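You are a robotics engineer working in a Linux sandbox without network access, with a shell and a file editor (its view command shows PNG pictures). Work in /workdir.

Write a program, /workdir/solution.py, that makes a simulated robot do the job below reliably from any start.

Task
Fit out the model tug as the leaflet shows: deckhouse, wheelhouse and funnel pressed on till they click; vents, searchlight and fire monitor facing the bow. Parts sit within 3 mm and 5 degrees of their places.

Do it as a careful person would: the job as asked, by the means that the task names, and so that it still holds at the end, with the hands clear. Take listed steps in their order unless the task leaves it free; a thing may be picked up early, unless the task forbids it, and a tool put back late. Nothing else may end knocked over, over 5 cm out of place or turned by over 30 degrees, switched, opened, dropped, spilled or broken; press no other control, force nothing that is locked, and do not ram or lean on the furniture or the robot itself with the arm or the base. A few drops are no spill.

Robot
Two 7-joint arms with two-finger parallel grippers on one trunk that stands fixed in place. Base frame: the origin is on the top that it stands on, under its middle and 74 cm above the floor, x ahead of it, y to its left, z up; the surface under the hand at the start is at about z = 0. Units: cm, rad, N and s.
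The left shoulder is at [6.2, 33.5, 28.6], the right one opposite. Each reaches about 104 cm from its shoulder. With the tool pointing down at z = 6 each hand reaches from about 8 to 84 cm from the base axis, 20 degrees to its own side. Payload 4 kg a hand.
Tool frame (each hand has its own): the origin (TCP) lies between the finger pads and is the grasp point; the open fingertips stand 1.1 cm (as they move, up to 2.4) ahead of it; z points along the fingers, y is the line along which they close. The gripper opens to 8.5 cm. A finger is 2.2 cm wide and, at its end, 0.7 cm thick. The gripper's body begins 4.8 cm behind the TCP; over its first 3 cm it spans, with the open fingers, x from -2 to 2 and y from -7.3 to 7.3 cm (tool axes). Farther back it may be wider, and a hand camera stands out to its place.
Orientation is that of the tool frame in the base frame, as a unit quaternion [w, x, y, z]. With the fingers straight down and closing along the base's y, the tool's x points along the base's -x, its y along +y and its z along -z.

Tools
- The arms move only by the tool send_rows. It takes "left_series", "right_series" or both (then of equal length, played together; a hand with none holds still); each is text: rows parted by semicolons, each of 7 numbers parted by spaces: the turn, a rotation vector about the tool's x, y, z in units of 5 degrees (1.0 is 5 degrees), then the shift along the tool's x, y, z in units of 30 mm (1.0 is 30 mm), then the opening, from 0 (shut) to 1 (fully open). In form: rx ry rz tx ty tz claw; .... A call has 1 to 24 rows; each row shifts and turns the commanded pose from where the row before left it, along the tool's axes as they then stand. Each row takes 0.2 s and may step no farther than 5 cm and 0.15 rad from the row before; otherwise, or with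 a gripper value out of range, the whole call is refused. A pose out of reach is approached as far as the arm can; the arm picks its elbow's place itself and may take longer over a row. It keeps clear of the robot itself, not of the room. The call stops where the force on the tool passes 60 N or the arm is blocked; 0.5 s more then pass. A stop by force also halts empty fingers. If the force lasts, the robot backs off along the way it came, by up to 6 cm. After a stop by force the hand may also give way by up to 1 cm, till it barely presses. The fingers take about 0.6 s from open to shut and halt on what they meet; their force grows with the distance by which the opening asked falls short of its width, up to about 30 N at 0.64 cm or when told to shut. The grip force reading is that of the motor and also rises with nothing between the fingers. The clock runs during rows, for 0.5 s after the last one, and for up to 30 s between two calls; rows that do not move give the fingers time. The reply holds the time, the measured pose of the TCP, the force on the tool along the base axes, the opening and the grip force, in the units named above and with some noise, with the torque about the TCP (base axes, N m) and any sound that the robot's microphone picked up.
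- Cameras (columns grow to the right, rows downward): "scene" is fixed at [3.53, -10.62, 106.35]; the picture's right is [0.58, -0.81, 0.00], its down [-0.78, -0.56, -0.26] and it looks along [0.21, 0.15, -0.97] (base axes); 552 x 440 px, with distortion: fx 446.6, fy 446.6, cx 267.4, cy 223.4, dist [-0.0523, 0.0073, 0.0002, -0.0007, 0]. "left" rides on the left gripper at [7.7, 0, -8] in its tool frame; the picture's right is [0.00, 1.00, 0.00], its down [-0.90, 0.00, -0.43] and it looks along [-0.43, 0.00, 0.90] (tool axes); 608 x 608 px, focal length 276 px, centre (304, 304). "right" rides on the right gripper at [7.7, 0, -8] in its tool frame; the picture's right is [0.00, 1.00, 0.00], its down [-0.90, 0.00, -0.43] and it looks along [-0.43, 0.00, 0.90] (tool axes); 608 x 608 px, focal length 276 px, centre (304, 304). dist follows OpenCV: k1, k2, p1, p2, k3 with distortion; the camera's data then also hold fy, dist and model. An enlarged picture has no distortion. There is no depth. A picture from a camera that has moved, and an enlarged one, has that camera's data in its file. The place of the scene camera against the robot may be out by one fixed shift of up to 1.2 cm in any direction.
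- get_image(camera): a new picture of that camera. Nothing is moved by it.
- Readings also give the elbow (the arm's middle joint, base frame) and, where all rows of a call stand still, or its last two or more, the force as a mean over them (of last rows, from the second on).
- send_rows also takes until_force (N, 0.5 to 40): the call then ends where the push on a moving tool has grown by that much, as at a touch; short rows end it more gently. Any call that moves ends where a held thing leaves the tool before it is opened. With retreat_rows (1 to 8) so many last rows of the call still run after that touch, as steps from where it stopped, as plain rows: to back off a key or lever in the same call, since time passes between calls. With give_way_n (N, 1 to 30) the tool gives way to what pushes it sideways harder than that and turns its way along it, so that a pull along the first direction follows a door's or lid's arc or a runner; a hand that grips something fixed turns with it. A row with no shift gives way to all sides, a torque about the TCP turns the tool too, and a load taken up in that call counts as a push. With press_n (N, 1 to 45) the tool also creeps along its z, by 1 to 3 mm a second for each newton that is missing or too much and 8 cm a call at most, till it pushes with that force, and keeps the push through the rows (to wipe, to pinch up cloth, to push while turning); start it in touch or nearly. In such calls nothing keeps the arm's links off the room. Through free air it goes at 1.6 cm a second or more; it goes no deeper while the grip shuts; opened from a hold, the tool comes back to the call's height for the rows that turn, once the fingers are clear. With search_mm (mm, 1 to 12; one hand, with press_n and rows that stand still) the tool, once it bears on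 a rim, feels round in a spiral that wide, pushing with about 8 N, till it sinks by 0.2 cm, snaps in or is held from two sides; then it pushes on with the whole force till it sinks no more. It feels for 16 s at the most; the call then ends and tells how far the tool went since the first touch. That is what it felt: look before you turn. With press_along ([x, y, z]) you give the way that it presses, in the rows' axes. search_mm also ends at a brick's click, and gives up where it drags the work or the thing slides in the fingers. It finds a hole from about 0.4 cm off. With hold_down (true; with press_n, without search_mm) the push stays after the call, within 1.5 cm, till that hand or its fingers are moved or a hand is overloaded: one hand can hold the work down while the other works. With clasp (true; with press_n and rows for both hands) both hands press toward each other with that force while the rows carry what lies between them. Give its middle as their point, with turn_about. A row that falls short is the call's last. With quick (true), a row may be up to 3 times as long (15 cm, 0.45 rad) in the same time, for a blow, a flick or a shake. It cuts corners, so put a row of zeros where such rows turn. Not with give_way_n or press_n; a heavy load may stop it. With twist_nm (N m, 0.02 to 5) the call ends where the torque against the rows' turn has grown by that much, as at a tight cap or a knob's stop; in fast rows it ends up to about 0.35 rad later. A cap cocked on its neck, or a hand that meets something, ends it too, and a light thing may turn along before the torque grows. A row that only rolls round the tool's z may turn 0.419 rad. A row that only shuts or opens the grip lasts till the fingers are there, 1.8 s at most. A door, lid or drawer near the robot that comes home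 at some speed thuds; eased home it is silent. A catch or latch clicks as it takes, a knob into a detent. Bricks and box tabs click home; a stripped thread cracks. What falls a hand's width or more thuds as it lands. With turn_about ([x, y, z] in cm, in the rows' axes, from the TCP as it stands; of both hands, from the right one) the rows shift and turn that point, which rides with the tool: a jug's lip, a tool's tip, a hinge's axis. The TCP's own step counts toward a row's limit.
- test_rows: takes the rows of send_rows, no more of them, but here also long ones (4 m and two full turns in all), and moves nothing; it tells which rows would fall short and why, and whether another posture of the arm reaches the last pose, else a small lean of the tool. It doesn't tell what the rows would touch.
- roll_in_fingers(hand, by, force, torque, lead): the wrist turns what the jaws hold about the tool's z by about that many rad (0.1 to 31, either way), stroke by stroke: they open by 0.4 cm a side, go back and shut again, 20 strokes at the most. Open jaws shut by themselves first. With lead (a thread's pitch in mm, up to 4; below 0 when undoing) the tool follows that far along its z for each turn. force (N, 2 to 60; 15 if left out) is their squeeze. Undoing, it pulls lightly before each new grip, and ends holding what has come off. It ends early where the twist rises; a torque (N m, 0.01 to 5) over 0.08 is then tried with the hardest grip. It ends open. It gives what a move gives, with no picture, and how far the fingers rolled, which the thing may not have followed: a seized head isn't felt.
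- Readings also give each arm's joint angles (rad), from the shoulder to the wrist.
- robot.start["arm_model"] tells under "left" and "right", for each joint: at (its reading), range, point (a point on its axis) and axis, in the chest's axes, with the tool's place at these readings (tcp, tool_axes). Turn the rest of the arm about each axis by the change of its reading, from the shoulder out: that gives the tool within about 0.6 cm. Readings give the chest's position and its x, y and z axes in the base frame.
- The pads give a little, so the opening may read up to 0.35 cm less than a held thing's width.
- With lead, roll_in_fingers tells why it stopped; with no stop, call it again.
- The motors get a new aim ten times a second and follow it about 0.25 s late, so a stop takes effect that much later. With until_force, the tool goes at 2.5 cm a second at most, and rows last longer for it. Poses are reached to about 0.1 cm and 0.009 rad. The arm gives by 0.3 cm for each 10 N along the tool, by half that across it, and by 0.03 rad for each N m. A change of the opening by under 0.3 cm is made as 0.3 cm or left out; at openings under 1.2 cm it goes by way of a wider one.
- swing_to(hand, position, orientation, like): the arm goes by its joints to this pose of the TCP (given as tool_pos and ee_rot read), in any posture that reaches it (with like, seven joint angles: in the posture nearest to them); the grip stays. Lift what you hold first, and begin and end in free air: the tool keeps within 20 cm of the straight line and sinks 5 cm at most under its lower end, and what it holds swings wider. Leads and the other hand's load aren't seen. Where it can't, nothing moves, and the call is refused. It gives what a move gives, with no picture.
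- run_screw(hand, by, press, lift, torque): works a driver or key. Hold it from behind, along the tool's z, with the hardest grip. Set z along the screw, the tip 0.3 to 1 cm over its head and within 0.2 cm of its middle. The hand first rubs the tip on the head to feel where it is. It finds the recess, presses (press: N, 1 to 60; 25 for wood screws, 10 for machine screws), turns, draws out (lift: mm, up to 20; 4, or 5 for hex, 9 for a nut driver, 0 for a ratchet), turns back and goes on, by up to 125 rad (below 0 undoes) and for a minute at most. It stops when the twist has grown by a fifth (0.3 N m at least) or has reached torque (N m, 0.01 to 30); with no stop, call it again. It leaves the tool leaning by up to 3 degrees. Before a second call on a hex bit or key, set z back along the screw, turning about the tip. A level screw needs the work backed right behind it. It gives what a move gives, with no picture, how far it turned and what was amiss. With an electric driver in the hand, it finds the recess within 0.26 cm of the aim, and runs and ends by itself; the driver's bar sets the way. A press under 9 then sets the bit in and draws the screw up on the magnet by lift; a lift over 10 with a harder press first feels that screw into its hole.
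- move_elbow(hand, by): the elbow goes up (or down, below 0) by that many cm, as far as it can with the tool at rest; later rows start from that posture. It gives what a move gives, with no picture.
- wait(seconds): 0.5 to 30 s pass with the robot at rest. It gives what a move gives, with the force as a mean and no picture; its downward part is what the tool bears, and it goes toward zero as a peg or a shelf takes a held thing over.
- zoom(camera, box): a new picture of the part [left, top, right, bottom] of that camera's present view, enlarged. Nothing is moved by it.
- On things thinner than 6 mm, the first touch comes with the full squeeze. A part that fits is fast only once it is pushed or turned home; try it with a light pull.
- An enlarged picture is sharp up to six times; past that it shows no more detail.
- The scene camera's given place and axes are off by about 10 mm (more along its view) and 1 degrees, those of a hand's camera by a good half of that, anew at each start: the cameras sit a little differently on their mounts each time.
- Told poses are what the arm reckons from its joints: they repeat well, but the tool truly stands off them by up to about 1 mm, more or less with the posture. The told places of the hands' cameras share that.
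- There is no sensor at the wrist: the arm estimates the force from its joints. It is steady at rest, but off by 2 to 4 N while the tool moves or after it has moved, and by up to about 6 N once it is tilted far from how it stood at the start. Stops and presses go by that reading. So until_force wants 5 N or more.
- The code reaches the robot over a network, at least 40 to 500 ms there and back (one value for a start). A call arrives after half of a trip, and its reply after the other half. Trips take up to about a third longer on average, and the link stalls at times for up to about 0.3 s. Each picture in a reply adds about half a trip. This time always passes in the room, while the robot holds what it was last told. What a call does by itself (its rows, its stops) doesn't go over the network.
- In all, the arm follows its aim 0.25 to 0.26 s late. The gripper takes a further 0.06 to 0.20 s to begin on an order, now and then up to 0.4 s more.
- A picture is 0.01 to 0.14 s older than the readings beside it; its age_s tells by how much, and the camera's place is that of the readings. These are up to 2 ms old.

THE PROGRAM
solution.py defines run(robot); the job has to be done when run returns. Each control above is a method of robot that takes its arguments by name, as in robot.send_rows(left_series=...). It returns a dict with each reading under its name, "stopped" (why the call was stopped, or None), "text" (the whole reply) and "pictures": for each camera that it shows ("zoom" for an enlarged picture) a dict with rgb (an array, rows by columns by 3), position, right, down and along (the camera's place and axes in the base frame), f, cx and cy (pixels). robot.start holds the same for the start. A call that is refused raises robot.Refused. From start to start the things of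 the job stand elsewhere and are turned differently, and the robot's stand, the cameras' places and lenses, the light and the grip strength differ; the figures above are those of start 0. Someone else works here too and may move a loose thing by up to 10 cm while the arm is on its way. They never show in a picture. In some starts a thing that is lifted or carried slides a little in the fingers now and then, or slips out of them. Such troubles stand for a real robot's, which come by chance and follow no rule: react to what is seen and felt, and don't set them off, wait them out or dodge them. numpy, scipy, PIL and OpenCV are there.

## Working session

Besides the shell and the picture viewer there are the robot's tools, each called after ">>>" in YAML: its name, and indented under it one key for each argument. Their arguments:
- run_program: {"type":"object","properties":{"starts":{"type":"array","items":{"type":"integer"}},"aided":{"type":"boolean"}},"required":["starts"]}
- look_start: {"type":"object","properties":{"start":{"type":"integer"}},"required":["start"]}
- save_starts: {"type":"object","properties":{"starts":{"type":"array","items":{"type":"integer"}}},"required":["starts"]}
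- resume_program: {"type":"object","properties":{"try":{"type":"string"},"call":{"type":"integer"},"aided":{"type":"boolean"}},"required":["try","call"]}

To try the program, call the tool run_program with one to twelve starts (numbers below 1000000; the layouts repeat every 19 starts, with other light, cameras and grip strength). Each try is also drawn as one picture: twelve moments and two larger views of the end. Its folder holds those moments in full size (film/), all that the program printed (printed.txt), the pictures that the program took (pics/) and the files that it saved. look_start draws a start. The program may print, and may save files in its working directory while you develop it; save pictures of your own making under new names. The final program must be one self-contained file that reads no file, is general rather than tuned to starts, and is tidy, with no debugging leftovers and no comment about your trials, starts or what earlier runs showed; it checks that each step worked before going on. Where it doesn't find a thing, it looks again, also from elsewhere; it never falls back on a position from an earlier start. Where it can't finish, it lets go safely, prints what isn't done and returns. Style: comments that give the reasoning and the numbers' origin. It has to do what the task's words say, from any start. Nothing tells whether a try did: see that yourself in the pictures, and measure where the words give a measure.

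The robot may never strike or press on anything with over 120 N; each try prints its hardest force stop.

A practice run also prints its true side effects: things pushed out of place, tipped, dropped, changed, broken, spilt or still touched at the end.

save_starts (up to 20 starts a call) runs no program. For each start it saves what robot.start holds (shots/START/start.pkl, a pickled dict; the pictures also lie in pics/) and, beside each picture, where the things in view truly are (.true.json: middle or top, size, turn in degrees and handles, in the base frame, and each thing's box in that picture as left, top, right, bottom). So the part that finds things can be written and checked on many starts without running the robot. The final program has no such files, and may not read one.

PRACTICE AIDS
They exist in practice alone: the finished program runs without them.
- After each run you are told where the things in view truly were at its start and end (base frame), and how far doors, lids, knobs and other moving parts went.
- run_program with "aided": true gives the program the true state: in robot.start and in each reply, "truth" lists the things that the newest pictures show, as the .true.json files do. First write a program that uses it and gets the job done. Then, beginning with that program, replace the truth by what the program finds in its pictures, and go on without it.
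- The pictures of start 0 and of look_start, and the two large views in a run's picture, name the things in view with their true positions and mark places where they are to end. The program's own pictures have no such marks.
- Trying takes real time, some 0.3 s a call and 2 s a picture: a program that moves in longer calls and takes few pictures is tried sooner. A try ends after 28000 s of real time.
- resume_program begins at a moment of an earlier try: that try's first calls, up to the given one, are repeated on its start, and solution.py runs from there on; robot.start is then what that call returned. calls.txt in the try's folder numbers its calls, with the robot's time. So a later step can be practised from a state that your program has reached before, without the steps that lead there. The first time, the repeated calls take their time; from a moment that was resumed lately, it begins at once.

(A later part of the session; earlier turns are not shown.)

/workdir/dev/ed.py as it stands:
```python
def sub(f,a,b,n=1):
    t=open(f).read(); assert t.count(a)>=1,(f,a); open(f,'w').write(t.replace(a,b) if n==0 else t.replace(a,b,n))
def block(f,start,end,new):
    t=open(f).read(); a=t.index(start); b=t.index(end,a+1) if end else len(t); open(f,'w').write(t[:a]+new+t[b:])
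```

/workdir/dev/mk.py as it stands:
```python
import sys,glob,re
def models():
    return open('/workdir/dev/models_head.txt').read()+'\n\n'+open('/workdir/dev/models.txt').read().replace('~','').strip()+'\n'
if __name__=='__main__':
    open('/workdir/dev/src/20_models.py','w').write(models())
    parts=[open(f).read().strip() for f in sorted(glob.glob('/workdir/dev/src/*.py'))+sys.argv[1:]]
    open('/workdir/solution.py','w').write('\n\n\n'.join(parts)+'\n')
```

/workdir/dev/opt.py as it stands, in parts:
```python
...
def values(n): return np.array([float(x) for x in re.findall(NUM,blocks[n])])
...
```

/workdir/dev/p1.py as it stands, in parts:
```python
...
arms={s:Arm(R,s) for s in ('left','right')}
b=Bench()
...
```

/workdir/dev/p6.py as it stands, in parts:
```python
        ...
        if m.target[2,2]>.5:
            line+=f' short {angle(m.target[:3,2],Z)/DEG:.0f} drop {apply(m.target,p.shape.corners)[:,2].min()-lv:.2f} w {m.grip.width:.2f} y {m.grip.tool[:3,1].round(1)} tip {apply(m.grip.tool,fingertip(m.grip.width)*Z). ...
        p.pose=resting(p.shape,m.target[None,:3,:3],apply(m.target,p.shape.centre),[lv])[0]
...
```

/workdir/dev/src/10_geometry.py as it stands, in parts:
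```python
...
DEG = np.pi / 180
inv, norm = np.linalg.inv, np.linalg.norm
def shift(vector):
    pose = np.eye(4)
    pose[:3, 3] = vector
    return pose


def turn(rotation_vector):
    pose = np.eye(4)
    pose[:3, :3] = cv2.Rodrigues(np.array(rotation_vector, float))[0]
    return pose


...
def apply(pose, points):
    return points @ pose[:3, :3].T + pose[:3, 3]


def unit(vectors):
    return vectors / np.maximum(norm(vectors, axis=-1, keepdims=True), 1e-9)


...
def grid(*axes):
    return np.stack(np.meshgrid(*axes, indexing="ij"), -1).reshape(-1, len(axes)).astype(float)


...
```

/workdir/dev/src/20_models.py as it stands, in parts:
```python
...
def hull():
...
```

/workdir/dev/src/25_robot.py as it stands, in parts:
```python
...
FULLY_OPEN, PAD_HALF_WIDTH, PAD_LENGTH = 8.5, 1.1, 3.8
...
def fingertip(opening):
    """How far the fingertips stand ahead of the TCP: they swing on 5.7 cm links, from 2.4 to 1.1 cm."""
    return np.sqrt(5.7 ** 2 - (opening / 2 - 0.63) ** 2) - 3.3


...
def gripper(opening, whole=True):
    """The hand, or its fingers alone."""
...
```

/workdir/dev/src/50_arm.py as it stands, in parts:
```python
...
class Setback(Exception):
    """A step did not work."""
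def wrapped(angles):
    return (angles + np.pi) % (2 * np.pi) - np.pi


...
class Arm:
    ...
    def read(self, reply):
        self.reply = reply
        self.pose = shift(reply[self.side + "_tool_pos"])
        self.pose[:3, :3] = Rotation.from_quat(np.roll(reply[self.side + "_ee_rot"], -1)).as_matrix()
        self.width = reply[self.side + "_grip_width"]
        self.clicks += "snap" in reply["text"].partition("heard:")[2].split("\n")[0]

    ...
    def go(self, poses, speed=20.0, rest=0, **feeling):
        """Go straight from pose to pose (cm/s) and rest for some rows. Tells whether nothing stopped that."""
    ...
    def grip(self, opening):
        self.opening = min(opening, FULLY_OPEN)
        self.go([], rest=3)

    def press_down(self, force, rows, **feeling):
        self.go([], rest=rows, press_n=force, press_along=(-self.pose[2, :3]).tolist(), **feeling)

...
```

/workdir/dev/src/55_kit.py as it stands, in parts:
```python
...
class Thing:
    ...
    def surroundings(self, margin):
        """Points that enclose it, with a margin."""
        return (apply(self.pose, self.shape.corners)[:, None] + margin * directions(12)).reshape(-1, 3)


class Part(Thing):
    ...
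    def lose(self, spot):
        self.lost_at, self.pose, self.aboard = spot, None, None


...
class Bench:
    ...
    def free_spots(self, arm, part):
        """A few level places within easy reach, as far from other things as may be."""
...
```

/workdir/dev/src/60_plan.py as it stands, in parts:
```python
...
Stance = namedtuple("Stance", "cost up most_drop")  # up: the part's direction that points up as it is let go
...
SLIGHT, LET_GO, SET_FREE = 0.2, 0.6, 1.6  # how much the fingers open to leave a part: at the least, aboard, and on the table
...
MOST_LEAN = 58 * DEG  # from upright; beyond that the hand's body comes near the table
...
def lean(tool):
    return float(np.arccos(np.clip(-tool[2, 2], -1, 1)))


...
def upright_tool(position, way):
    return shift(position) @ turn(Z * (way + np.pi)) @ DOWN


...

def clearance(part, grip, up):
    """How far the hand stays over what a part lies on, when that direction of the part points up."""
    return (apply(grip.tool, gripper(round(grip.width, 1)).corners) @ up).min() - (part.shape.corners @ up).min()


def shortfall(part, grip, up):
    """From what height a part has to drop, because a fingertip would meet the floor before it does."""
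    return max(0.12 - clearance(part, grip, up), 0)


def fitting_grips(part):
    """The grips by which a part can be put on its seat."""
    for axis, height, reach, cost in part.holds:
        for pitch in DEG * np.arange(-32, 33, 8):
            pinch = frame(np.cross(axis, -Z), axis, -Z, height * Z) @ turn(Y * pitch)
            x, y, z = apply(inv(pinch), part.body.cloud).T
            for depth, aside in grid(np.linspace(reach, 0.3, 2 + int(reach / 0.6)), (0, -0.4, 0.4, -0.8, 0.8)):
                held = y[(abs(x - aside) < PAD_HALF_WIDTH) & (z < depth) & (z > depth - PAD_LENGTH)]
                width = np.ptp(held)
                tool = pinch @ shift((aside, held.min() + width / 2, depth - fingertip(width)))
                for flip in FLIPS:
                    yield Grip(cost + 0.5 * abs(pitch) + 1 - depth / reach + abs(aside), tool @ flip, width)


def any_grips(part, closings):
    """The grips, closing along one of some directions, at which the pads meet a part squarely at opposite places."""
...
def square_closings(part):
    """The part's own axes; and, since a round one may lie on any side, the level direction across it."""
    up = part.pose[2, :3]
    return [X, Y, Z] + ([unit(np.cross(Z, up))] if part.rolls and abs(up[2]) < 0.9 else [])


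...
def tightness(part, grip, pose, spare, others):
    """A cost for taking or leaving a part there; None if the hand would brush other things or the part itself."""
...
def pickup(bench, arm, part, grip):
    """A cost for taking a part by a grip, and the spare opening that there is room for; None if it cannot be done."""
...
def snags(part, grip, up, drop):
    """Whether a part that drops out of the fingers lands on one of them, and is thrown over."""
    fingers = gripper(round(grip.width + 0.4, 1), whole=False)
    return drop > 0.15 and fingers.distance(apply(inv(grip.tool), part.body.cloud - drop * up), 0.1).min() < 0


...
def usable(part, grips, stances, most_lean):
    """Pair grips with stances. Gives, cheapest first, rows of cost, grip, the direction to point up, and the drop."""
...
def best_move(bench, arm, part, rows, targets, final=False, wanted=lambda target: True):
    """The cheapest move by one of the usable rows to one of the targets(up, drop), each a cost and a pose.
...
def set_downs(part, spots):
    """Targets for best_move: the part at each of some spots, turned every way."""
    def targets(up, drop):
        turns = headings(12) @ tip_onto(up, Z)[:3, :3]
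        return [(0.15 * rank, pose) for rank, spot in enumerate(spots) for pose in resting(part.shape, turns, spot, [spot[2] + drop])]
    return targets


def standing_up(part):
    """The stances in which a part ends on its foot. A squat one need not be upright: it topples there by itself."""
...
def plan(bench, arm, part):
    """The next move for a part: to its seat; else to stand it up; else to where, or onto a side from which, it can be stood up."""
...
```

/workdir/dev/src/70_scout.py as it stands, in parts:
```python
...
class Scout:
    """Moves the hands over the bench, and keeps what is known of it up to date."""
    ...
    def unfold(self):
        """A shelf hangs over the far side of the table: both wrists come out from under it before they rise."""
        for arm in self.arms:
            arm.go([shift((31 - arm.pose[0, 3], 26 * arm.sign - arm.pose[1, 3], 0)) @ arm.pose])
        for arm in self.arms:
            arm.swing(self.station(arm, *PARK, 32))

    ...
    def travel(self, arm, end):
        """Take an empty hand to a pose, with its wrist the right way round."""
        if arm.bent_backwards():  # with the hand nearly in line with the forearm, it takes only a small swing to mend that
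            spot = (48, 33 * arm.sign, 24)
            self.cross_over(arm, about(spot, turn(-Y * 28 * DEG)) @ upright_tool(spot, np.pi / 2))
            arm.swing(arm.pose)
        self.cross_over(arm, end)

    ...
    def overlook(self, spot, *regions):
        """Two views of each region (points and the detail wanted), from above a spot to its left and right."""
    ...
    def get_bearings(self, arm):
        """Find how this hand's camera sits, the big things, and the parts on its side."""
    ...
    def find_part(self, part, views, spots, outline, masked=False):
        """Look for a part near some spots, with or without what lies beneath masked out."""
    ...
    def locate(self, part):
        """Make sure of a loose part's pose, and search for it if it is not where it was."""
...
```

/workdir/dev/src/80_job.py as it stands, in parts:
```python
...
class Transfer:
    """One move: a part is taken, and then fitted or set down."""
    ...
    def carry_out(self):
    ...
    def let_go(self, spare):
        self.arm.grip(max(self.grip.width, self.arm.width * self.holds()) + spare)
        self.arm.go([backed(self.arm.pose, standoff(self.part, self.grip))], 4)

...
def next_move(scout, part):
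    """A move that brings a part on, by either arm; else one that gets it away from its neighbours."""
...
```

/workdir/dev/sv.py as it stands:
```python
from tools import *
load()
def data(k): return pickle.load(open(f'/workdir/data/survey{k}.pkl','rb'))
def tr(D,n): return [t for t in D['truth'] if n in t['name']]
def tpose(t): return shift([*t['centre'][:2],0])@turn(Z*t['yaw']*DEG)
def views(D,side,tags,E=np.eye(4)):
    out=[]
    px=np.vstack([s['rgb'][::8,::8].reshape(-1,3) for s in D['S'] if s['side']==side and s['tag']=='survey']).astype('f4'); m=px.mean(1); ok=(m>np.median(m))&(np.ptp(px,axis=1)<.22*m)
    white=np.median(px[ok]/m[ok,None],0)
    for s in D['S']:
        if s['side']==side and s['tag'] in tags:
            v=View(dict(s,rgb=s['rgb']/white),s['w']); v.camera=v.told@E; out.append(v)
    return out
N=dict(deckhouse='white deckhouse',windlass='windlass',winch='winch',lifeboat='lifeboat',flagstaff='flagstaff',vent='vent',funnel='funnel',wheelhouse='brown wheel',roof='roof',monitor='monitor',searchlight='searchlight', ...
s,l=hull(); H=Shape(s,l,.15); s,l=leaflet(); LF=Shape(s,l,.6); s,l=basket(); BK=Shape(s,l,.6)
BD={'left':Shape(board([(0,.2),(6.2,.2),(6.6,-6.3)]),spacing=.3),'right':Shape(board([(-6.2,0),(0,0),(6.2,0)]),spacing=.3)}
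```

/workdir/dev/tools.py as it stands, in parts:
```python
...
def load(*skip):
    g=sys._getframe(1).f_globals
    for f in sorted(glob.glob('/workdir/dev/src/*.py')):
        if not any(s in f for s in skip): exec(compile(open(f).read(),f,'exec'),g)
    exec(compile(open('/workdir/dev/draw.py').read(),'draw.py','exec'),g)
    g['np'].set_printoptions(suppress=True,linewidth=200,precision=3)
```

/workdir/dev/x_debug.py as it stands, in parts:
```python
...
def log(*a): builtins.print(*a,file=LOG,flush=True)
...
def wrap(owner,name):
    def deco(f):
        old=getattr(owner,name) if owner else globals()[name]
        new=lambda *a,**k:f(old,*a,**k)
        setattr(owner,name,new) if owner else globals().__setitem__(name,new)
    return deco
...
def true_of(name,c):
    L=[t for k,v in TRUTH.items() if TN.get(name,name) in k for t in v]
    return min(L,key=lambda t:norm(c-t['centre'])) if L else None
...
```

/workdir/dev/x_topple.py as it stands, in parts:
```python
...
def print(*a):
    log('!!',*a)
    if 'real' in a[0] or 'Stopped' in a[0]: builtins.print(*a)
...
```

View /tmp/a.png

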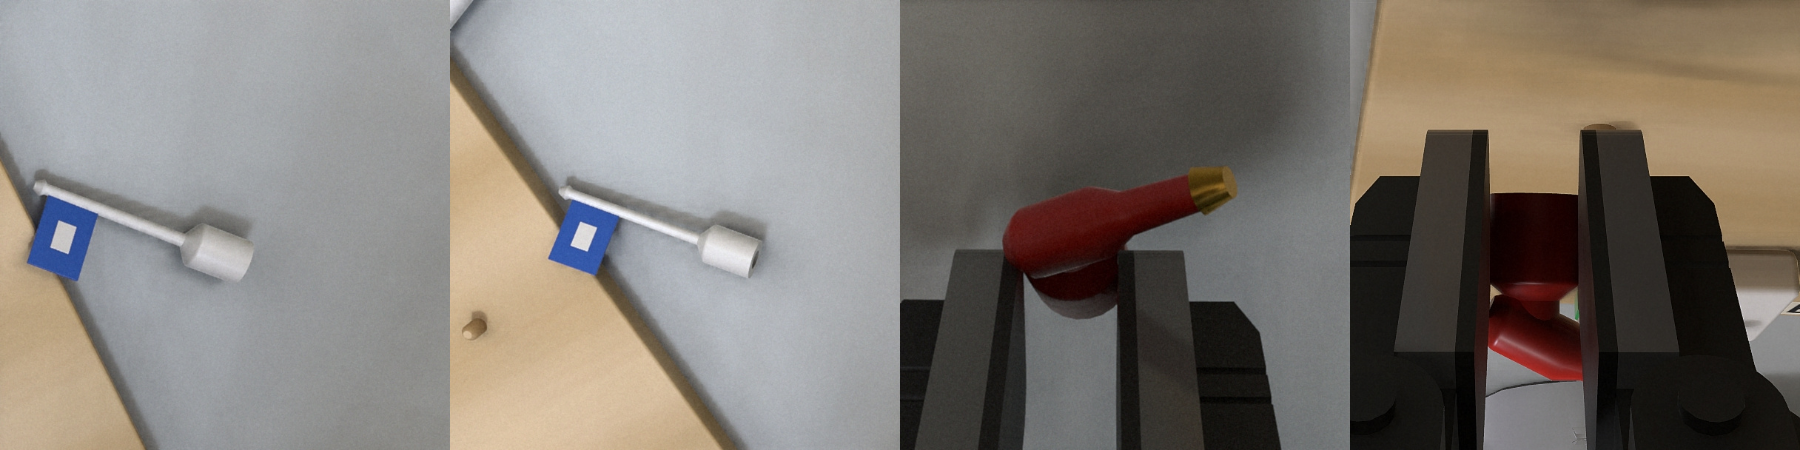

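```bash
cd /workdir/dev; cat > p7.py <<'E'
from p1 import *
def restore(run,n):
    R=pickle.load(open(f'/workdir/runs/{run}/rec.pkl','rb')); V={r['n']:r for r in R if r['kind']=='view'}; r=V[n]
    for t in [*b.boards.values(),*b.parts,b.hull,b.leaflet,b.basket]: t.pose=r['things'].get(t.name)
    for p in b.parts: p.aboard=inv(b.hull.pose)@p.pose if p.name in r['fitted'] else None
    for s in arms: arms[s].pose=upright_tool((31,25*arms[s].sign,22),0)
    return R
E
OMP_NUM_THREADS=1 python3 - <<'E'
from p7 import *
restore('025_start293',75); p=b.parts[4]; arm=arms['left']; print(p.pose, apply(p.pose,p.shape.corners)[:,2].min())
G=list(any_grips(p,square_closings(p))); print(len(G))
rows=usable(p,G,standing_up(p),MOST_LEAN); print(len(rows))
for c,g,u,d in rows[:12:2]: print(round(c,2),round(g.width,2),g.tool[:3,1],apply(g.tool,fingertip(g.width)*Z),round(lean(p.pose@g.tool)/DEG),round(d,2),snags(p,g,u,d),pickup(b,arm,p,g),tightness(p,g,p.pose,1.5,[]))
rows=usable(p,G,[Stance(1,p.pose[2,:3],.7)],MOST_LEAN); print(len(rows))
for c,g,u,d in rows[:12:2]: print(round(c,2),round(g.width,2),g.tool[:3,1],apply(g.tool,fingertip(g.width)*Z),round(lean(p.pose@g.tool)/DEG),round(d,2),snags(p,g,u,d),pickup(b,arm,p,g),tightness(p,g,p.pose,1.5,[]))
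print(b.free_spots(arm,p))
E
```

```text
[[ 0.561 -0.344  0.753 32.877]
 [-0.662  0.36   0.657 17.944]
 [-0.497 -0.867 -0.026  0.574]
 [ 0.     0.     0.     1.   ]] 0.0003058518108469688
4244
1
4.03 1.08 [-0.868  0.497 -0.   ] [-0.336 -0.585  0.584] 56 0.17 False None 0.17335363007043186
563
1.5 1.32 [0. 0. 1.] [-1.764  0.898  4.44 ] 2 0 False None 0.03122532310253845
1.5 1.32 [0. 0. 1.] [-1.647  1.101  4.44 ] 2 0 False None 0.22056706884350058
1.55 1.32 [0. 0. 1.] [-1.637  0.719  4.44 ] 8 0 False None 0.061576576598811605
1.55 1.32 [0. 0. 1.] [-1.565  0.899  4.44 ] 8 0 False None 0.25040870883505123
1.56 1.32 [0. 0. 1.] [-1.607  0.939  4.44 ] 8 0 False None 0.2756148957591948
1.58 1.32 [0. 0. 1.] [-1.909  0.828  4.44 ] 8 0 False None 0.040274151050954665
[array([35., 18.,  0.]), array([41., 17.,  0.]), array([25., 16.,  0.]), array([31.  , 30.  ,  0.88]), array([34., 12.,  0.]), array([61., 30.,  0.]), array([45., 12.,  0.]), array([31.  , 36.  ,  0.88]), array([61., 36.,  0.]), array([20., 12.,  0.])]
```

```bash
cd /workdir/dev; cat ed.py; cp -r src /tmp/src_bak2; python3 - <<'E'
from ed import *
f='src/60_plan.py'
block(f,"            asides = np.linspace(x.min() - 0.6","                inset = np.minimum",'''            # The deepest grips leave the pads' lower corner 0.12 cm over what the part lies on.
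            rise, height = up @ pinch[:3, :3], (skin.mean(0) - part.shape.corners) @ up
            depths = np.linspace(z.min() + 0.4, z.max() + 0.3, 6 + int(np.ptp(z)))
            places = {(aside, min(depth, (0.12 - height.max() - aside * rise[0] + PAD_HALF_WIDTH * abs(rise[0])) / rise[2]))
                      for aside, depth in grid(np.linspace(x.min() - 0.6, x.max() + 0.6, 25), depths)}
            for aside, depth in sorted(places):
''')
E
sed -n '/^def any_grips/,/^def square/p' src/60_plan.py
```

```text
def sub(f,a,b,n=1):
    t=open(f).read(); assert t.count(a)>=1,(f,a); open(f,'w').write(t.replace(a,b) if n==0 else t.replace(a,b,n))
def block(f,start,end,new):
    t=open(f).read(); a=t.index(start); b=t.index(end,a+1) if end else len(t); open(f,'w').write(t[:a]+new+t[b:])
def any_grips(part, closings):
    """The grips, closing along one of some directions, at which the pads meet a part squarely at opposite places."""
    every = len(part.body.skin) // 3000 + 1
    skin, normals, up = part.body.skin[::every], part.body.skin_normals[::every], part.pose[2, :3]
    for closing in (closing for closing in closings if abs(closing @ up) < 0.75):
        level, facing = unit(np.cross(up, closing)), normals @ closing
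        for pitch in DEG * np.arange(-56, 57, 8):
            pinch = frame(level, closing, np.cross(level, closing), skin.mean(0)) @ turn(Y * pitch)
            x, y, z = (points := apply(inv(pinch), skin)).T
            # The deepest grips leave the pads' lower corner 0.12 cm over what the part lies on.
            rise, height = up @ pinch[:3, :3], (skin.mean(0) - part.shape.corners) @ up
            depths = np.linspace(z.min() + 0.4, z.max() + 0.3, 6 + int(np.ptp(z)))
            places = {(aside, min(depth, (0.12 - height.max() - aside * rise[0] + PAD_HALF_WIDTH * abs(rise[0])) / rise[2]))
                      for aside, depth in grid(np.linspace(x.min() - 0.6, x.max() + 0.6, 25), depths)}
            for aside, depth in sorted(places):
                inset = np.minimum(PAD_HALF_WIDTH - abs(x - aside), depth - z)
                between_pads = (inset > -0.08) & (z > depth - PAD_LENGTH)
                if not between_pads.any():
                    continue
                low, high = y[between_pads].min(), y[between_pads].max()
                sides = [between_pads & (inset > 0.15) & side
                         for side in ((y < low + 0.08) & (facing < -0.85), (y > high - 0.08) & (facing > 0.85))]
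                if not (sides[0].any() and sides[1].any() and 0.45 < high - low < 7):
                    continue
                tool = pinch @ shift((aside, (low + high) / 2, depth - fingertip(high - low)))
                first, second = (points[side][::side.sum() // 40 + 1, ::2] for side in sides)
                skew = cdist(first, second).min() / (high - low)
                if skew < 0.3:
                    # Best are deep grips on faces that lie flat against the pads, near the part's middle.
                    cost = sum(5 * (1 - abs(facing[side]).max()) + max(0.7 - inset[side].max(), 0) for side in sides)
                    cost += 3 * skew + 0.2 * norm(first.mean(0)) + 0.3 / (high - low)
                    for flip in FLIPS:
                        yield Grip(cost, tool @ flip, high - low)


def square_closings(part):
```

```bash
cd /workdir/dev; python3 - <<'E'
from ed import *
f='src/60_plan.py'
sub(f,"""                    cost = sum(5 * (1 - abs(facing[side]).max()) + max(0.7 - inset[side].max(), 0) for side in sides)
""","""                    cost = sum(5 * (1 - abs(facing[side]).max()) + np.interp(inset[side].max(), (0.15, 0.32, 0.7), (1.6, 0.4, 0))
                               for side in sides)
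""")
E
cat > x_pivot.py <<'E'
exec(open('/workdir/dev/x_topple.py').read().split('def fit_out')[0]) if 0 else None
KNOB={}
def tr(robot,j,tag):
    robot.get_image(camera='right'); t=true_of('monitor',np.zeros(3))
    return f" {tag} t{t['tilt']} z{t['centre'][2]} F{np.round(j.arm.reply['right_ft_force'][2]):.0f} w{j.arm.width} h{j.arm.pose[2,3]:.2f};"
@wrap(Arm,'grip')
def _(old,a,o):
    if o==0 and KNOB.get('squeeze'): o=CUR[0].grip.width-KNOB['squeeze']
    old(a,o)
Transfer.holds=lambda j: j.arm.opening<j.grip.width and j.arm.width>.12
@wrap(Transfer,'lay')
def _(old,j,target):
    if not KNOB or target[2,2]<.5: return old(j,target)
    a=j.arm; robot=a.robot; line=str(list(KNOB.values()))+tr(robot,j,'held')
    a.go([shift(h*Z)@target@j.grip.tool for h in (1,-.4)],1,until_force=5); line+=tr(robot,j,'touch')
    side=-unit(target[:3,2]*(1,1,0)); down=(-a.pose[2,:3]).tolist()
    a.press_down(KNOB['press'],5)
    for step in (.5,.4):
        a.go([shift(step*side)@a.pose],.3,rest=2,press_n=KNOB['press'],press_along=down); line+=tr(robot,j,'drag')
    j.let_go(SET_FREE); line+=tr(robot,j,'free'); j.part.pose=target; builtins.print(line); log(line)
def standing_up(part):
    up=part.pose[2,:3]
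    return [Stance(0,Z,0.02),Stance(0,apply(turn(30*DEG*unit(np.cross(Z,up))),Z),0)][:1+int(up[2]<.5)]
def fit_out(robot,scout):
    rng=np.random.default_rng(int(abs(robot.start['pictures']['left']['f'])*1000)); b=scout.bench
    scout.unfold(); arm=scout.arms[0]; scout.arms=[arm]; del b.boards['left']; b.parts=[p for p in b.parts if p.side=='right']
    scout.get_bearings(arm); p=b.parts[3]; Scout.check_neighbours=lambda *a:None
    for sq,press in rng.permutation([(0,10),(0,22),(.25,10),(.25,16)]):
        line=''
        if time.time()-T0>900: break
        try:
            scout.locate(p); p.failures=[]; KNOB.clear()
            if p.pose[2,2]>.9:
                rows=usable(p,any_grips(p,[X]),[Stance(rng.uniform(0,4),unit(u+.9*Z),.5) for u in (Y,-Y)],MOST_LEAN)
                Transfer(scout,best_move(b,arm,p,rows,set_downs(p,b.free_spots(arm,p)))).carry_out()
            for _ in range(4):
                m=next_move(scout,p); KNOB.clear()
                if m.final: break
                if .5<m.target[2,2]<.99: KNOB.update(squeeze=float(sq),press=float(press))
                builtins.print(f' ({lean(p.pose@m.grip.tool)/DEG:.0f},{lean(m.target@m.grip.tool)/DEG:.0f}) clear {clearance(p,m.grip,m.target[2,:3]):.2f}',end='')
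                try: Transfer(scout,m).carry_out()
                except Setback as e: builtins.print(e)
                if KNOB: break
        except Setback as e: builtins.print(e)
    TRUTH.clear(); raise Setback('end')
def print(*a):
    log('!!',*a)
    if 'real' in a[0] or 'Stopped' in a[0]: builtins.print(*a)
def verdict(r): pass
E
sed -i 1d x_pivot.py
cat > /tmp/t.py <<'E'
import sys; sys.argv=['x','1']
exec(open('p6.py').read())
import p1
def standing_up(part):
    up=part.pose[2,:3]
    return [Stance(0,Z,0.02),Stance(0,apply(turn(30*DEG*unit(np.cross(Z,up))),Z),0)][:1+int(up[2]<.5)]
plan.__globals__['standing_up']=standing_up
sys.argv=['x','2']+['10']*6
exec(open('p6.py').read().replace('from p1 import *','').replace("clear {clearance(p,m.grip,p.pose[2,:3]):.2f}","clear {clearance(p,m.grip,p.pose[2,:3]):.2f} {clearance(p,m.grip,m.target[2,:3]):.2f}"))
E
OMP_NUM_THREADS=1 PYTHONPATH=. python3 /tmp/t.py
```

```text
Traceback (most recent call last):
  File "/tmp/t.py", line 2, in <module>
    exec(open('p6.py').read())
    ~~~~^^^^^^^^^^^^^^^^^^^^^^
  File "<string>", line 1, in <module>
  File "/workdir/dev/p1.py", line 1, in <module>
    from sv import *
  File "/workdir/dev/sv.py", line 1, in <module>
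    from tools import *
  File "/workdir/dev/tools.py", line 3, in <module>
    from mont import montage
  File "/workdir/dev/mont.py", line 1, in <module>
    import cv2,numpy as np,pickle,sys
ModuleNotFoundError: No module named 'cv2'
```

```bash
cd /workdir/dev; OMP_NUM_THREADS=1 python3 - < /tmp/t.py
```

```text
15 fire monitor [-0.2 -1.  -0. ] (40,20) short 30 drop 0.00 w 1.12 y [ 1.  -0.2  0. ] tip [-0.05 -0.27  0.25] cost 1.1 clear 0.12 0.26 1s
4 fire monitor [-0.2  1.   0. ] (40,20) short 30 drop 0.00 w 1.10 y [-1.  -0.2  0. ] tip [-0.07  0.27  0.21] cost 0.9 clear 0.12 0.22 1s
13 fire monitor [-0.2  1.  -0. ] (40,20) short 30 drop -0.00 w 1.10 y [-1.  -0.2  0. ] tip [-0.07  0.27  0.21] cost 0.9 clear 0.12 0.21 1s
13 fire monitor [-0.2  1.  -0. ] (48,12) short 30 drop -0.00 w 1.10 y [-1.  -0.2  0. ] tip [-0.09  0.39  0.06] cost 1.0 clear 0.13 0.29 0s
6 fire monitor [-0.2 -1.  -0. ] (0,0) (40,20) short 30 drop -0.00 w 1.12 y [ 1.  -0.2  0. ] tip [-0.05 -0.27  0.25] cost 1.1 clear 0.12 0.26 1s
13 fire monitor [-0.2  1.  -0. ] (8,8) (40,20) short 30 drop -0.00 w 1.10 y [-1.  -0.2  0. ] tip [-0.07  0.27  0.21] cost 0.9 clear 0.12 0.21 1s
```

```bash
cd /workdir/dev; python3 mk.py x_debug.py x_pivot.py
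```

```text
(no output)
```

>>> run_program:
  starts: [274,275]
  aided: true

```text
start 274: the program ran to its end; ended at 705 s after 514 calls; force stops 0; side effects: none; picture: runs/026_start274/film.png
truly, at the start (base frame, cm): tug hull on its plinth middle [29.0, 2.1, 3.8], turned -179.0 degrees; wheelhouse roof middle [46.4, -27.6, 1.7], turned 52.0 degrees; brass searchlight middle [39.0, -32.3, 2.1], turned 12.0 degrees; red fire monitor middle [21.6, -20.2, 0.4], turned -87.0 degrees; yellow mast middle [34.3, -21.2, 5.9], turned -75.0 degrees; cowl vent middle [37.0, 36.1, 2.5], turned -23.0 degrees; cowl vent middle [42.4, 20.3, 0.6], turned 15.0 degrees; green anchor windlass middle [34.5, -33.2, 1.9], turned 27.0 degrees; blue towing winch middle [22.9, 26.1, 2.0], turned 94.0 degrees; orange lifeboat middle [24.3, 40.5, 2.0], turned 109.0 degrees; flagstaff middle [28.6, 26.1, 3.6], turned -90.0 degrees; white deckhouse middle [46.0, 30.4, 2.5], turned 17.0 degrees; brown wheelhouse middle [42.4, -17.1, 2.4], turned 51.0 degrees; yellow funnel middle [25.0, 33.0, 3.2], turned -130.0 degrees; tug leaflet middle [59.9, -0.4, 13.3], turned -86.0 degrees; wheelhouse board middle [34.8, -25.0, 0.8], turned -90.0 degrees
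truly, at the end (base frame, cm): tug hull on its plinth middle [29.0, 2.1, 3.8], turned -179.0 degrees; wheelhouse roof middle [46.4, -27.6, 1.7], turned 52.0 degrees; brass searchlight middle [39.0, -32.3, 2.1], turned 12.0 degrees; red fire monitor middle [32.0, -12.2, 0.4], turned 66.0 degrees; yellow mast middle [34.3, -21.2, 5.9], turned -75.0 degrees; cowl vent middle [37.0, 36.1, 2.5], turned -23.0 degrees; cowl vent middle [42.4, 20.3, 0.6], turned 15.0 degrees; green anchor windlass middle [34.5, -33.2, 1.9], turned 27.0 degrees; blue towing winch middle [22.9, 26.1, 2.0], turned 94.0 degrees; orange lifeboat middle [24.3, 40.5, 2.0], turned 109.0 degrees; flagstaff middle [28.6, 26.1, 3.6], turned -90.0 degrees; white deckhouse middle [46.0, 30.4, 2.5], turned 17.0 degrees; brown wheelhouse middle [42.4, -17.1, 2.4], turned 51.0 degrees; yellow funnel middle [25.0, 33.0, 3.2], turned -130.0 degrees; deckhouse board middle [34.8, 32.0, 0.8], turned -90.0 degrees; wheelhouse board middle [34.8, -25.0, 0.8], turned -90.0 degrees
 (8,8) clear 0.12 (40,23) clear 0.23[0.0, 10.0] held t39 z3.3 F-1 w1.1 h4.78; touch t39 z1.3 F0 w1.1 h2.81; drag t39 z1.3 F10 w1.1 h2.78; drag t35 z1.3 F10 w1.1 h2.77; free t93 z0.4 F-1 w2.74 h4.22;
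 (0,0) clear 0.12 (0,0) clear 0.12there is no room to leave the fire monitor
 (41,24) clear 0.16[0.25, 16.0] held t37 z3.3 F-2 w1.06 h4.84; touch t37 z1.3 F-0 w1.06 h2.82; drag t34 z1.3 F15 w1.06 h2.73; drag t31 z1.3 F16 w1.06 h2.73; free t93 z0.4 F-2 w2.74 h4.08;
 (0,0) clear 0.12 (2,2) clear 0.17 (2,2) clear 0.19 (40,23) clear 0.17[0.0, 22.0] held t30 z3.2 F-2 w1.06 h4.69; touch t30 z1.3 F-1 w1.06 h2.76; drag t25 z1.3 F23 w1.06 h2.65; drag t24 z1.3 F23 w1.06 h2.65; free t93 z0.4 F-3 w2.7 h3.67;
Stopped: end.
1049s real, cpu 70, 275 MB, elbow -40, wrist 0

start 275: the program ran to its end; ended at 365 s after 294 calls; force stops 0; side effects: none; picture: runs/026_start275/film.png
truly, at the start (base frame, cm): tug hull on its plinth middle [29.6, -5.0, 3.8], turned 145.0 degrees; wheelhouse roof middle [26.9, -29.2, 1.8], turned -171.0 degrees; brass searchlight middle [30.2, -39.7, 2.1], turned -67.0 degrees; red fire monitor middle [44.7, -32.7, 2.2], turned 107.0 degrees; yellow mast middle [40.1, -33.9, 5.9], turned -32.0 degrees; cowl vent middle [36.4, 29.0, 2.5], turned -177.0 degrees; cowl vent middle [23.4, 26.4, 2.5], turned -153.0 degrees; green anchor windlass middle [30.3, -35.1, 1.9], turned 26.0 degrees; blue towing winch middle [23.8, 17.2, 2.3], turned 56.0 degrees; orange lifeboat middle [29.6, 32.9, 2.0], turned -152.0 degrees; flagstaff middle [28.3, 20.7, 3.6], turned -88.0 degrees; white deckhouse middle [41.2, 17.3, 2.5], turned -85.0 degrees; brown wheelhouse middle [38.3, -40.2, 2.4], turned 101.0 degrees; yellow funnel middle [43.0, 30.9, 3.2], turned 39.0 degrees; tug leaflet middle [61.5, 5.4, 13.3], turned -91.0 degrees; wheelhouse board middle [34.8, -31.5, 0.8], turned -89.0 degrees
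truly, at the end (base frame, cm): tug hull on its plinth middle [29.6, -5.0, 3.8], turned 145.0 degrees; wheelhouse roof middle [26.9, -29.2, 1.8], turned -171.0 degrees; brass searchlight middle [30.2, -39.7, 2.1], turned -67.0 degrees; red fire monitor middle [43.1, -25.4, 1.3], turned -43.0 degrees; yellow mast middle [40.1, -33.9, 5.9], turned -32.0 degrees; cowl vent middle [36.4, 29.0, 2.5], turned -177.0 degrees; cowl vent middle [23.4, 26.4, 2.5], turned -153.0 degrees; green anchor windlass middle [30.3, -35.1, 1.9], turned 26.0 degrees; blue towing winch middle [23.8, 17.2, 2.3], turned 56.0 degrees; orange lifeboat middle [29.6, 32.9, 2.0], turned -152.0 degrees; flagstaff middle [28.3, 20.7, 3.6], turned -88.0 degrees; white deckhouse middle [41.2, 17.3, 2.5], turned -85.0 degrees; brown wheelhouse middle [38.3, -40.2, 2.4], turned 101.0 degrees; yellow funnel middle [43.0, 30.9, 3.2], turned 39.0 degrees; blue t-shirt middle [35.9, 55.1, 3.9], its own corners (two of the hem, then the upper outer ends) [[27.8, 55.6, 0.6], [35.4, 57.4, 0.5], [37.5, 45.3, 0.5], [29.8, 62.4, 0.7]], the middle of its top edge [45.1, 49.9, 0.6], 17% lying open; wheelhouse board middle [34.8, -31.5, 0.8], turned -89.0 degrees
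the fire monitor is not in the fingers as it should be
the fire monitor is not in the fingers as it should be
the fire monitor is not in the fingers as it should be
 (1,1) clear 0.20 (40,22) clear 0.13[0.25, 10.0] held t27 z4.8 F0 w1.15 h5.64; touch t27 z2.7 F2 w1.15 h3.56; drag t27 z2.7 F10 w1.12 h3.54; drag t27 z2.7 F12 w1.12 h3.51; free t93 z1.3 F-0 w2.68 h4.61;
Stopped: end.
584s real, cpu 50, 276 MB, elbow -50, wrist 0
```

```bash
cd /workdir; rm -rf runs/026*/pics; python3 - <<'E'
import pickle
R=pickle.load(open('runs/026_start274/rec.pkl','rb'))
V=[r for r in R if r['kind']=='view']
print(V[8]['truth']['red fire monitor']); print(V[8]['truth']['flagstaff'])
E
cd dev; ./lg 026_start274 200 | grep -E "PLAN|found fire|take|grip v|WIDE|go grip" | cut -c1-170 | head -40; ./lg 026_start275 | grep -B3 -A1 WIDE | head -20
```

```text
[{'name': 'red fire monitor', 'centre': [21.6, -20.2, 0.4], 'size': [2.2, 1.1, 2.5], 'yaw': -87.0, 'tilt': 93, 'foot_top_z': [-0.4, 1.3]}]
[{'name': 'flagstaff', 'centre': [28.6, 26.1, 3.6], 'size': [2.5, 1.1, 5.4], 'yaw': -90.0, 'tilt': 0, 'foot_top_z': [0.9, 6.3]}]
 found fire monitor v[0, 1, 2, 3] 3:59/85/100 low -0.01 c=[21.64 -20.15 0.44] t91 y-87 TRUE d=[0 -0.1 0] t93 y-87
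 found fire monitor v[7, 9] 4:78/85/100 low 0.07 c=[21.63 -20.25 0.51] t92 y-87 TRUE d=[0 0 -0.1] t93 y-87
 found fire monitor v[11, 13] 4:79/85/100 low 0.03 c=[21.63 -20.27 0.46] t92 y-87 TRUE d=[0 0.1 -0.1] t93 y-87
PLAN aside fire monitor right 4s at 216s #92 final=False w=1.15 y=[-0.97 -0.23 0.] tip=[0.1 -0.31 0.46] lean 8->8 spare 1.5 take=[22.74 -19.69 2.65] leave=[26.25 -11.82 2
PLAN fire monitor right 4s at 216s #92 final=False w=1.15 y=[-0.97 -0.23 0.] tip=[0.1 -0.31 0.46] lean 8->8 spare 1.5 take=[22.74 -19.69 2.65] leave=[26.25 -11.82 2.65]
 take fire monitor v[15] 4:79/83/100 c=[21.69 -20.25 0.44] t92 y-86 TRUE d=[-0.1 0.1 0] t93 y-87
 go grip #102 t=159 p=[22.85 -19.62 2.63] F=[1. -1. 0] w=1.22 
 grip v16 68 71 [-0.11 -0.08 -0.02] [0 0 0.] w=1.22 t92 y-87 TRUE d=[-0.2 0.1 0.3] t86 y-88
 grip v17 62 62 62 66 66 63 65 65 63 [0.03 -0.02 0.] [0 0 0.] w=1.18 t92 y-106 TRUE d=[-0.2 0.2 0.3] t88 y-106
 go grip #110 t=172 p=[26.34 -11.72 2.56] F=[0 -1. 0] w=2.85 
 found fire monitor v[18, 20] 4:80/88/100 low 0.07 c=[24.68 -12.09 0.51] t93 y-107 TRUE d=[0 0.1 -0.1] t93 y-107
PLAN fire monitor right 2s at 288s #130 final=False w=1.10 y=[-0.98 -0.22 0.] tip=[-0.07 0.32 0.25] lean 40->23 spare 1.5 take=[24.3 -11.4 2.78] leave=[29.35 -11.05 2.87]
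 take fire monitor v[22] 4:80/90/100 c=[24.64 -12.05 0.44] t93 y-106 TRUE d=[0.1 0.1 0] t93 y-107
 go grip #139 t=208 p=[24.22 -11.32 2.81] F=[1. -1. 0.] w=1.1 
 grip v23 67 68 50 46 68 54 68 66 67 [0.15 0.07 -0.13] [0 0 0] w=1.1 t93 y-107 TRUE d=[0 -0.1 0.1] t101 y-111
 grip v24 75 76 [0.04 -0.01 0.02] [0 0 0] w=1.1 t30 y31 TRUE d=[-0.1 0.1 -0.1] t39 y36
 go grip #159 t=242 p=[28.85 -10.42 2.77] F=[0 0 -1.] w=2.74 
 found fire monitor v[25, 27] 4:77/87/100 low 0.10 c=[32.22 -11.76 0.54] t93 y24 TRUE d=[0 0 -0.1] t93 y25
 found fire monitor v[29, 31] 4:77/88/100 low 0.08 c=[32.21 -11.76 0.5] t92 y25 TRUE d=[0 0 -0.1] t93 y25
PLAN aside fire monitor right 5s at 436s #195 final=False w=1.10 y=[-0.98 -0.2 0.] tip=[0.1 -0.48 -0.29] lean 0->0 spare 1.5 take=[31.04 -10.59 2.52] leave=[29.34 -12.05 
PLAN fire monitor right 6s at 436s #195 final=False w=1.10 y=[-0.98 -0.2 0.] tip=[0.1 -0.48 -0.29] lean 0->0 spare 1.5 take=[31.04 -10.59 2.52] leave=[29.34 -12.05 2.52]
 take fire monitor v[33] 4:76/83/100 c=[32.25 -11.75 0.43] t92 y24 TRUE d=[-0.1 0 0] t93 y25
 go grip #206 t=293 p=[31.1 -10.55 2.5] F=[0 -1. 0.] w=1.06 
 grip v34 66 70 [-0.06 -0.04 0] [0 0 0] w=1.06 t92 y25 TRUE d=[-0.1 -0.1 0.] t90 y25
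 grip v35 68 73 [0 0 0] [0 0 0] w=1.06 t92 y72 TRUE d=[0.1 -0.2 0.] t90 y73
 go grip #214 t=305 p=[29.42 -12.08 2.46] F=[-1. 0 -1.] w=2.62 
 found fire monitor v[36, 38] 4:74/88/100 low 0.08 c=[31.09 -12.1 0.51] t92 y72 TRUE d=[0 0 -0.1] t93 y72
PLAN aside fire monitor right 7s at 510s #234 final=False w=1.10 y=[-0.98 -0.21 0.] tip=[0.1 -0.45 0.33] lean 0->0 spare 0.9 take=[30.01 -12.36 2.52] leave=[26.07 -11.75 
PLAN fire monitor right 8s at 510s #234 final=False w=1.10 y=[-0.98 -0.21 0.] tip=[0.1 -0.45 0.33] lean 0->0 spare 0.9 take=[30.01 -12.36 2.52] leave=[26.07 -11.75 2.52]
 take fire monitor v[40] 3:70/87/100 c=[31.07 -12.05 0.42] t92 y72 TRUE d=[0 -0.1 0] t93 y72
 go grip #245 t=345 p=[30.01 -12.24 2.51] F=[0 0 -1.] w=1.1 
 grip v41 70 72 [0.05 -0.03 0.] [0 0 0.] w=1.1 t92 y72 TRUE d=[0 -0.1 0.1] t93 y73
 grip v42 58 77 77 77 77 77 61 77 77 [0.01 -0.01 -0.12] [13.7 -0.7 0.6] w=1.1 t92 y-108 TRUE d=[0 0.1 0.1] t92 y-107
 go grip #268 t=389 p=[30.12 -11.83 2.66] F=[-1. -2. 0.] w=2.74 
 found fire monitor v[43, 45] 4:76/88/100 low 0.04 c=[31.12 -12.17 0.48] t93 y72 TRUE d=[0 0 -0.1] t93 y73
PLAN fire monitor right 2s at 620s #288 final=False w=1.09 y=[1. 0 0.] tip=[0 0.54 0.18] lean 41->24 spare 1.5 take=[31.52 -12.54 2.94] leave=[32.44 -10.59 2.88]
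 take fire monitor v[47] 4:85/86/100 c=[31.16 -12.18 0.45] t93 y72 TRUE d=[-0.1 0 0] t93 y73
 go grip #301 t=429 p=[31.59 -12.52 2.96] F=[-1. 0 0] w=1.06 
 grip v48 63 49 51 50 48 52 55 52 16 [-0.09 0.05 -0.08] [0 0 0.] w=1.06 t94 y72 TRUE d=[-0.1 0 0.] t100 y73
 grip v49 63 55 [0.02 -0.02 -0.01] [0 0 0.] w=1.06 t30 y-59 TRUE d=[0 0.1 -0.1] t37 y-58
 WIDE 1 [11.1, -50.2, 66.69] [30.94, -26.04, 32.13] [-1.206, 0.454, -1.977, 1.895, 0.421, 1.447, 2.276]
 SWING right [-1.206, 0.454, -1.977, 1.895, 0.421, 1.447, 2.276] [-0.25 -0.11 0 1.92 0 1.33 -1.32]
```

```bash
cd /workdir/dev; cat > x_pivot.py <<'E'
KNOB={}
def tr(robot,j,tag):
    robot.get_image(camera='right'); t=true_of('monitor',np.zeros(3))
    return f" {tag} t{t['tilt']} y{t['yaw']:.0f} z{t['centre'][2]};"
@wrap(Transfer,'lay')
def _(old,j,target):
    if target[2,2]<.5: return old(j,target)
    a=j.arm; robot=a.robot; line=str(list(KNOB.values()))
    a.go([shift(h*Z)@target@j.grip.tool for h in (1,-.4)],1,until_force=5); line+=f' w{a.width}'+tr(robot,j,'touch')
    a.grip(a.width+KNOB['cage']); line+=f' w{a.width}'+tr(robot,j,'cage')
    j.let_go(SET_FREE); line+=tr(robot,j,'free'); t=true_of('monitor',np.zeros(3)); j.part.pose=shift(t['centre']-apply(target,j.part.shape.centre))@target; builtins.print(line); log(line)
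def standing_up(part):
    up=part.pose[2,:3]
    return [Stance(0,Z,0.02),Stance(0,apply(turn(KNOB['s']*DEG*unit(np.cross(Z,up))),Z),KNOB['d'])][:1+int(up[2]<.5)]
def snags(*a): return False
def confirm(self,part):
    spot=part.centre; (close,)=self.overlook(spot,(part.surroundings(3),0)); self.find_part(part,close,[spot],.45)
    if part.pose is None: part.lose(spot)
    return part.pose is not None
Scout.confirm=confirm
def fit_out(robot,scout):
    rng=np.random.default_rng(int(abs(robot.start['pictures']['left']['f'])*1000)); b=scout.bench
    scout.unfold(); arm=scout.arms[0]; scout.arms=[arm]; del b.boards['left']; b.parts=[p for p in b.parts if p.side=='right']
    scout.get_bearings(arm); p=b.parts[3]
    for s,d,cage in rng.permutation([(15,.1,.12),(15,.1,.3),(8,.3,.12),(8,.3,.3),(0.1,.55,.12),(11,.2,.12)]):
        if time.time()-T0>1000: break
        try:
            p.failures=[]; KNOB.update(s=float(s),d=float(d),cage=float(cage)); t=true_of('monitor',np.zeros(3))
            if t['tilt']<5:
                c=np.array(t['centre']); d=apply(turn(Z*t['yaw']*DEG),Y); d*=np.sign(d@(.2,1,0)); arm.opening=0
                T=upright_tool(c+2.4*Z-2.2*d,wrapped(2*t['yaw']*DEG)/2); scout.travel(arm,shift(4*Z)@T); arm.go([T],8); arm.go([shift(1.9*d)@T],3); arm.go([shift(5*Z)@arm.pose]); robot.get_image(camera='right')
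                p.pose=shift(true_of('monitor',c)['centre']-p.centre)@p.pose
            for _ in range(4):
                m=next_move(scout,p)
                if m.final: break
                builtins.print(f' ({lean(p.pose@m.grip.tool)/DEG:.0f},{lean(m.target@m.grip.tool)/DEG:.0f})'+f' c{clearance(p,m.grip,m.target[2,:3]):.2f} x{m.grip.tool[1,1]:.1f}'*int(m.target[2,2]>.5),end='')
                try: Transfer(scout,m).carry_out()
                except Setback as e: builtins.print(str(e)[-30:]); continue
                if m.target[2,2]>.5: break
        except Setback as e: builtins.print(e)
    TRUTH.clear(); raise Setback('end')
def print(*a):
    log('!!',*a)
    if 'real' in a[0] or 'Stopped' in a[0]: builtins.print(*a)
def verdict(r): pass
E
python3 - <<'E'
from ed import *
f='src/60_plan.py'
block(f,"def clearance(","def fitting_grips",'''def clearance(part, grip, up):
    """How far the hand, shut or opened, stays over what a part lies on, when that direction of the part points up."""
    lowest = min((gripper(round(grip.width + spare, 1)).corners @ (up @ grip.tool[:3, :3])).min() for spare in (0, SET_FREE))
    return lowest + grip.tool[:3, 3] @ up - (part.shape.corners @ up).min()


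def shortfall(part, grip, up):
    """From what height a part has to drop, because a fingertip would meet the floor before it does."""
    return max(0.12 - clearance(part, grip, up), 0)


''')
sub(f,"def clearance(part, grip, up):","def clearance(part, grip, up, spare=0):")
sub(f,'''How far the hand, shut or opened, stays''','How far the hand stays')
sub(f,"    lowest = min((gripper(round(grip.width + spare, 1)).corners @ (up @ grip.tool[:3, :3])).min() for spare in (0, SET_FREE))\n","    lowest = (gripper(round(grip.width + spare, 1)).corners @ (up @ grip.tool[:3, :3])).min()\n")
sub(f,"    return max(0.12 - clearance(part, grip, up), 0)","    return max(0.12 - min(clearance(part, grip, up, spare) for spare in (0, SET_FREE)), 0)")
E
python3 mk.py x_debug.py x_pivot.py
```

```text
(no output)
```

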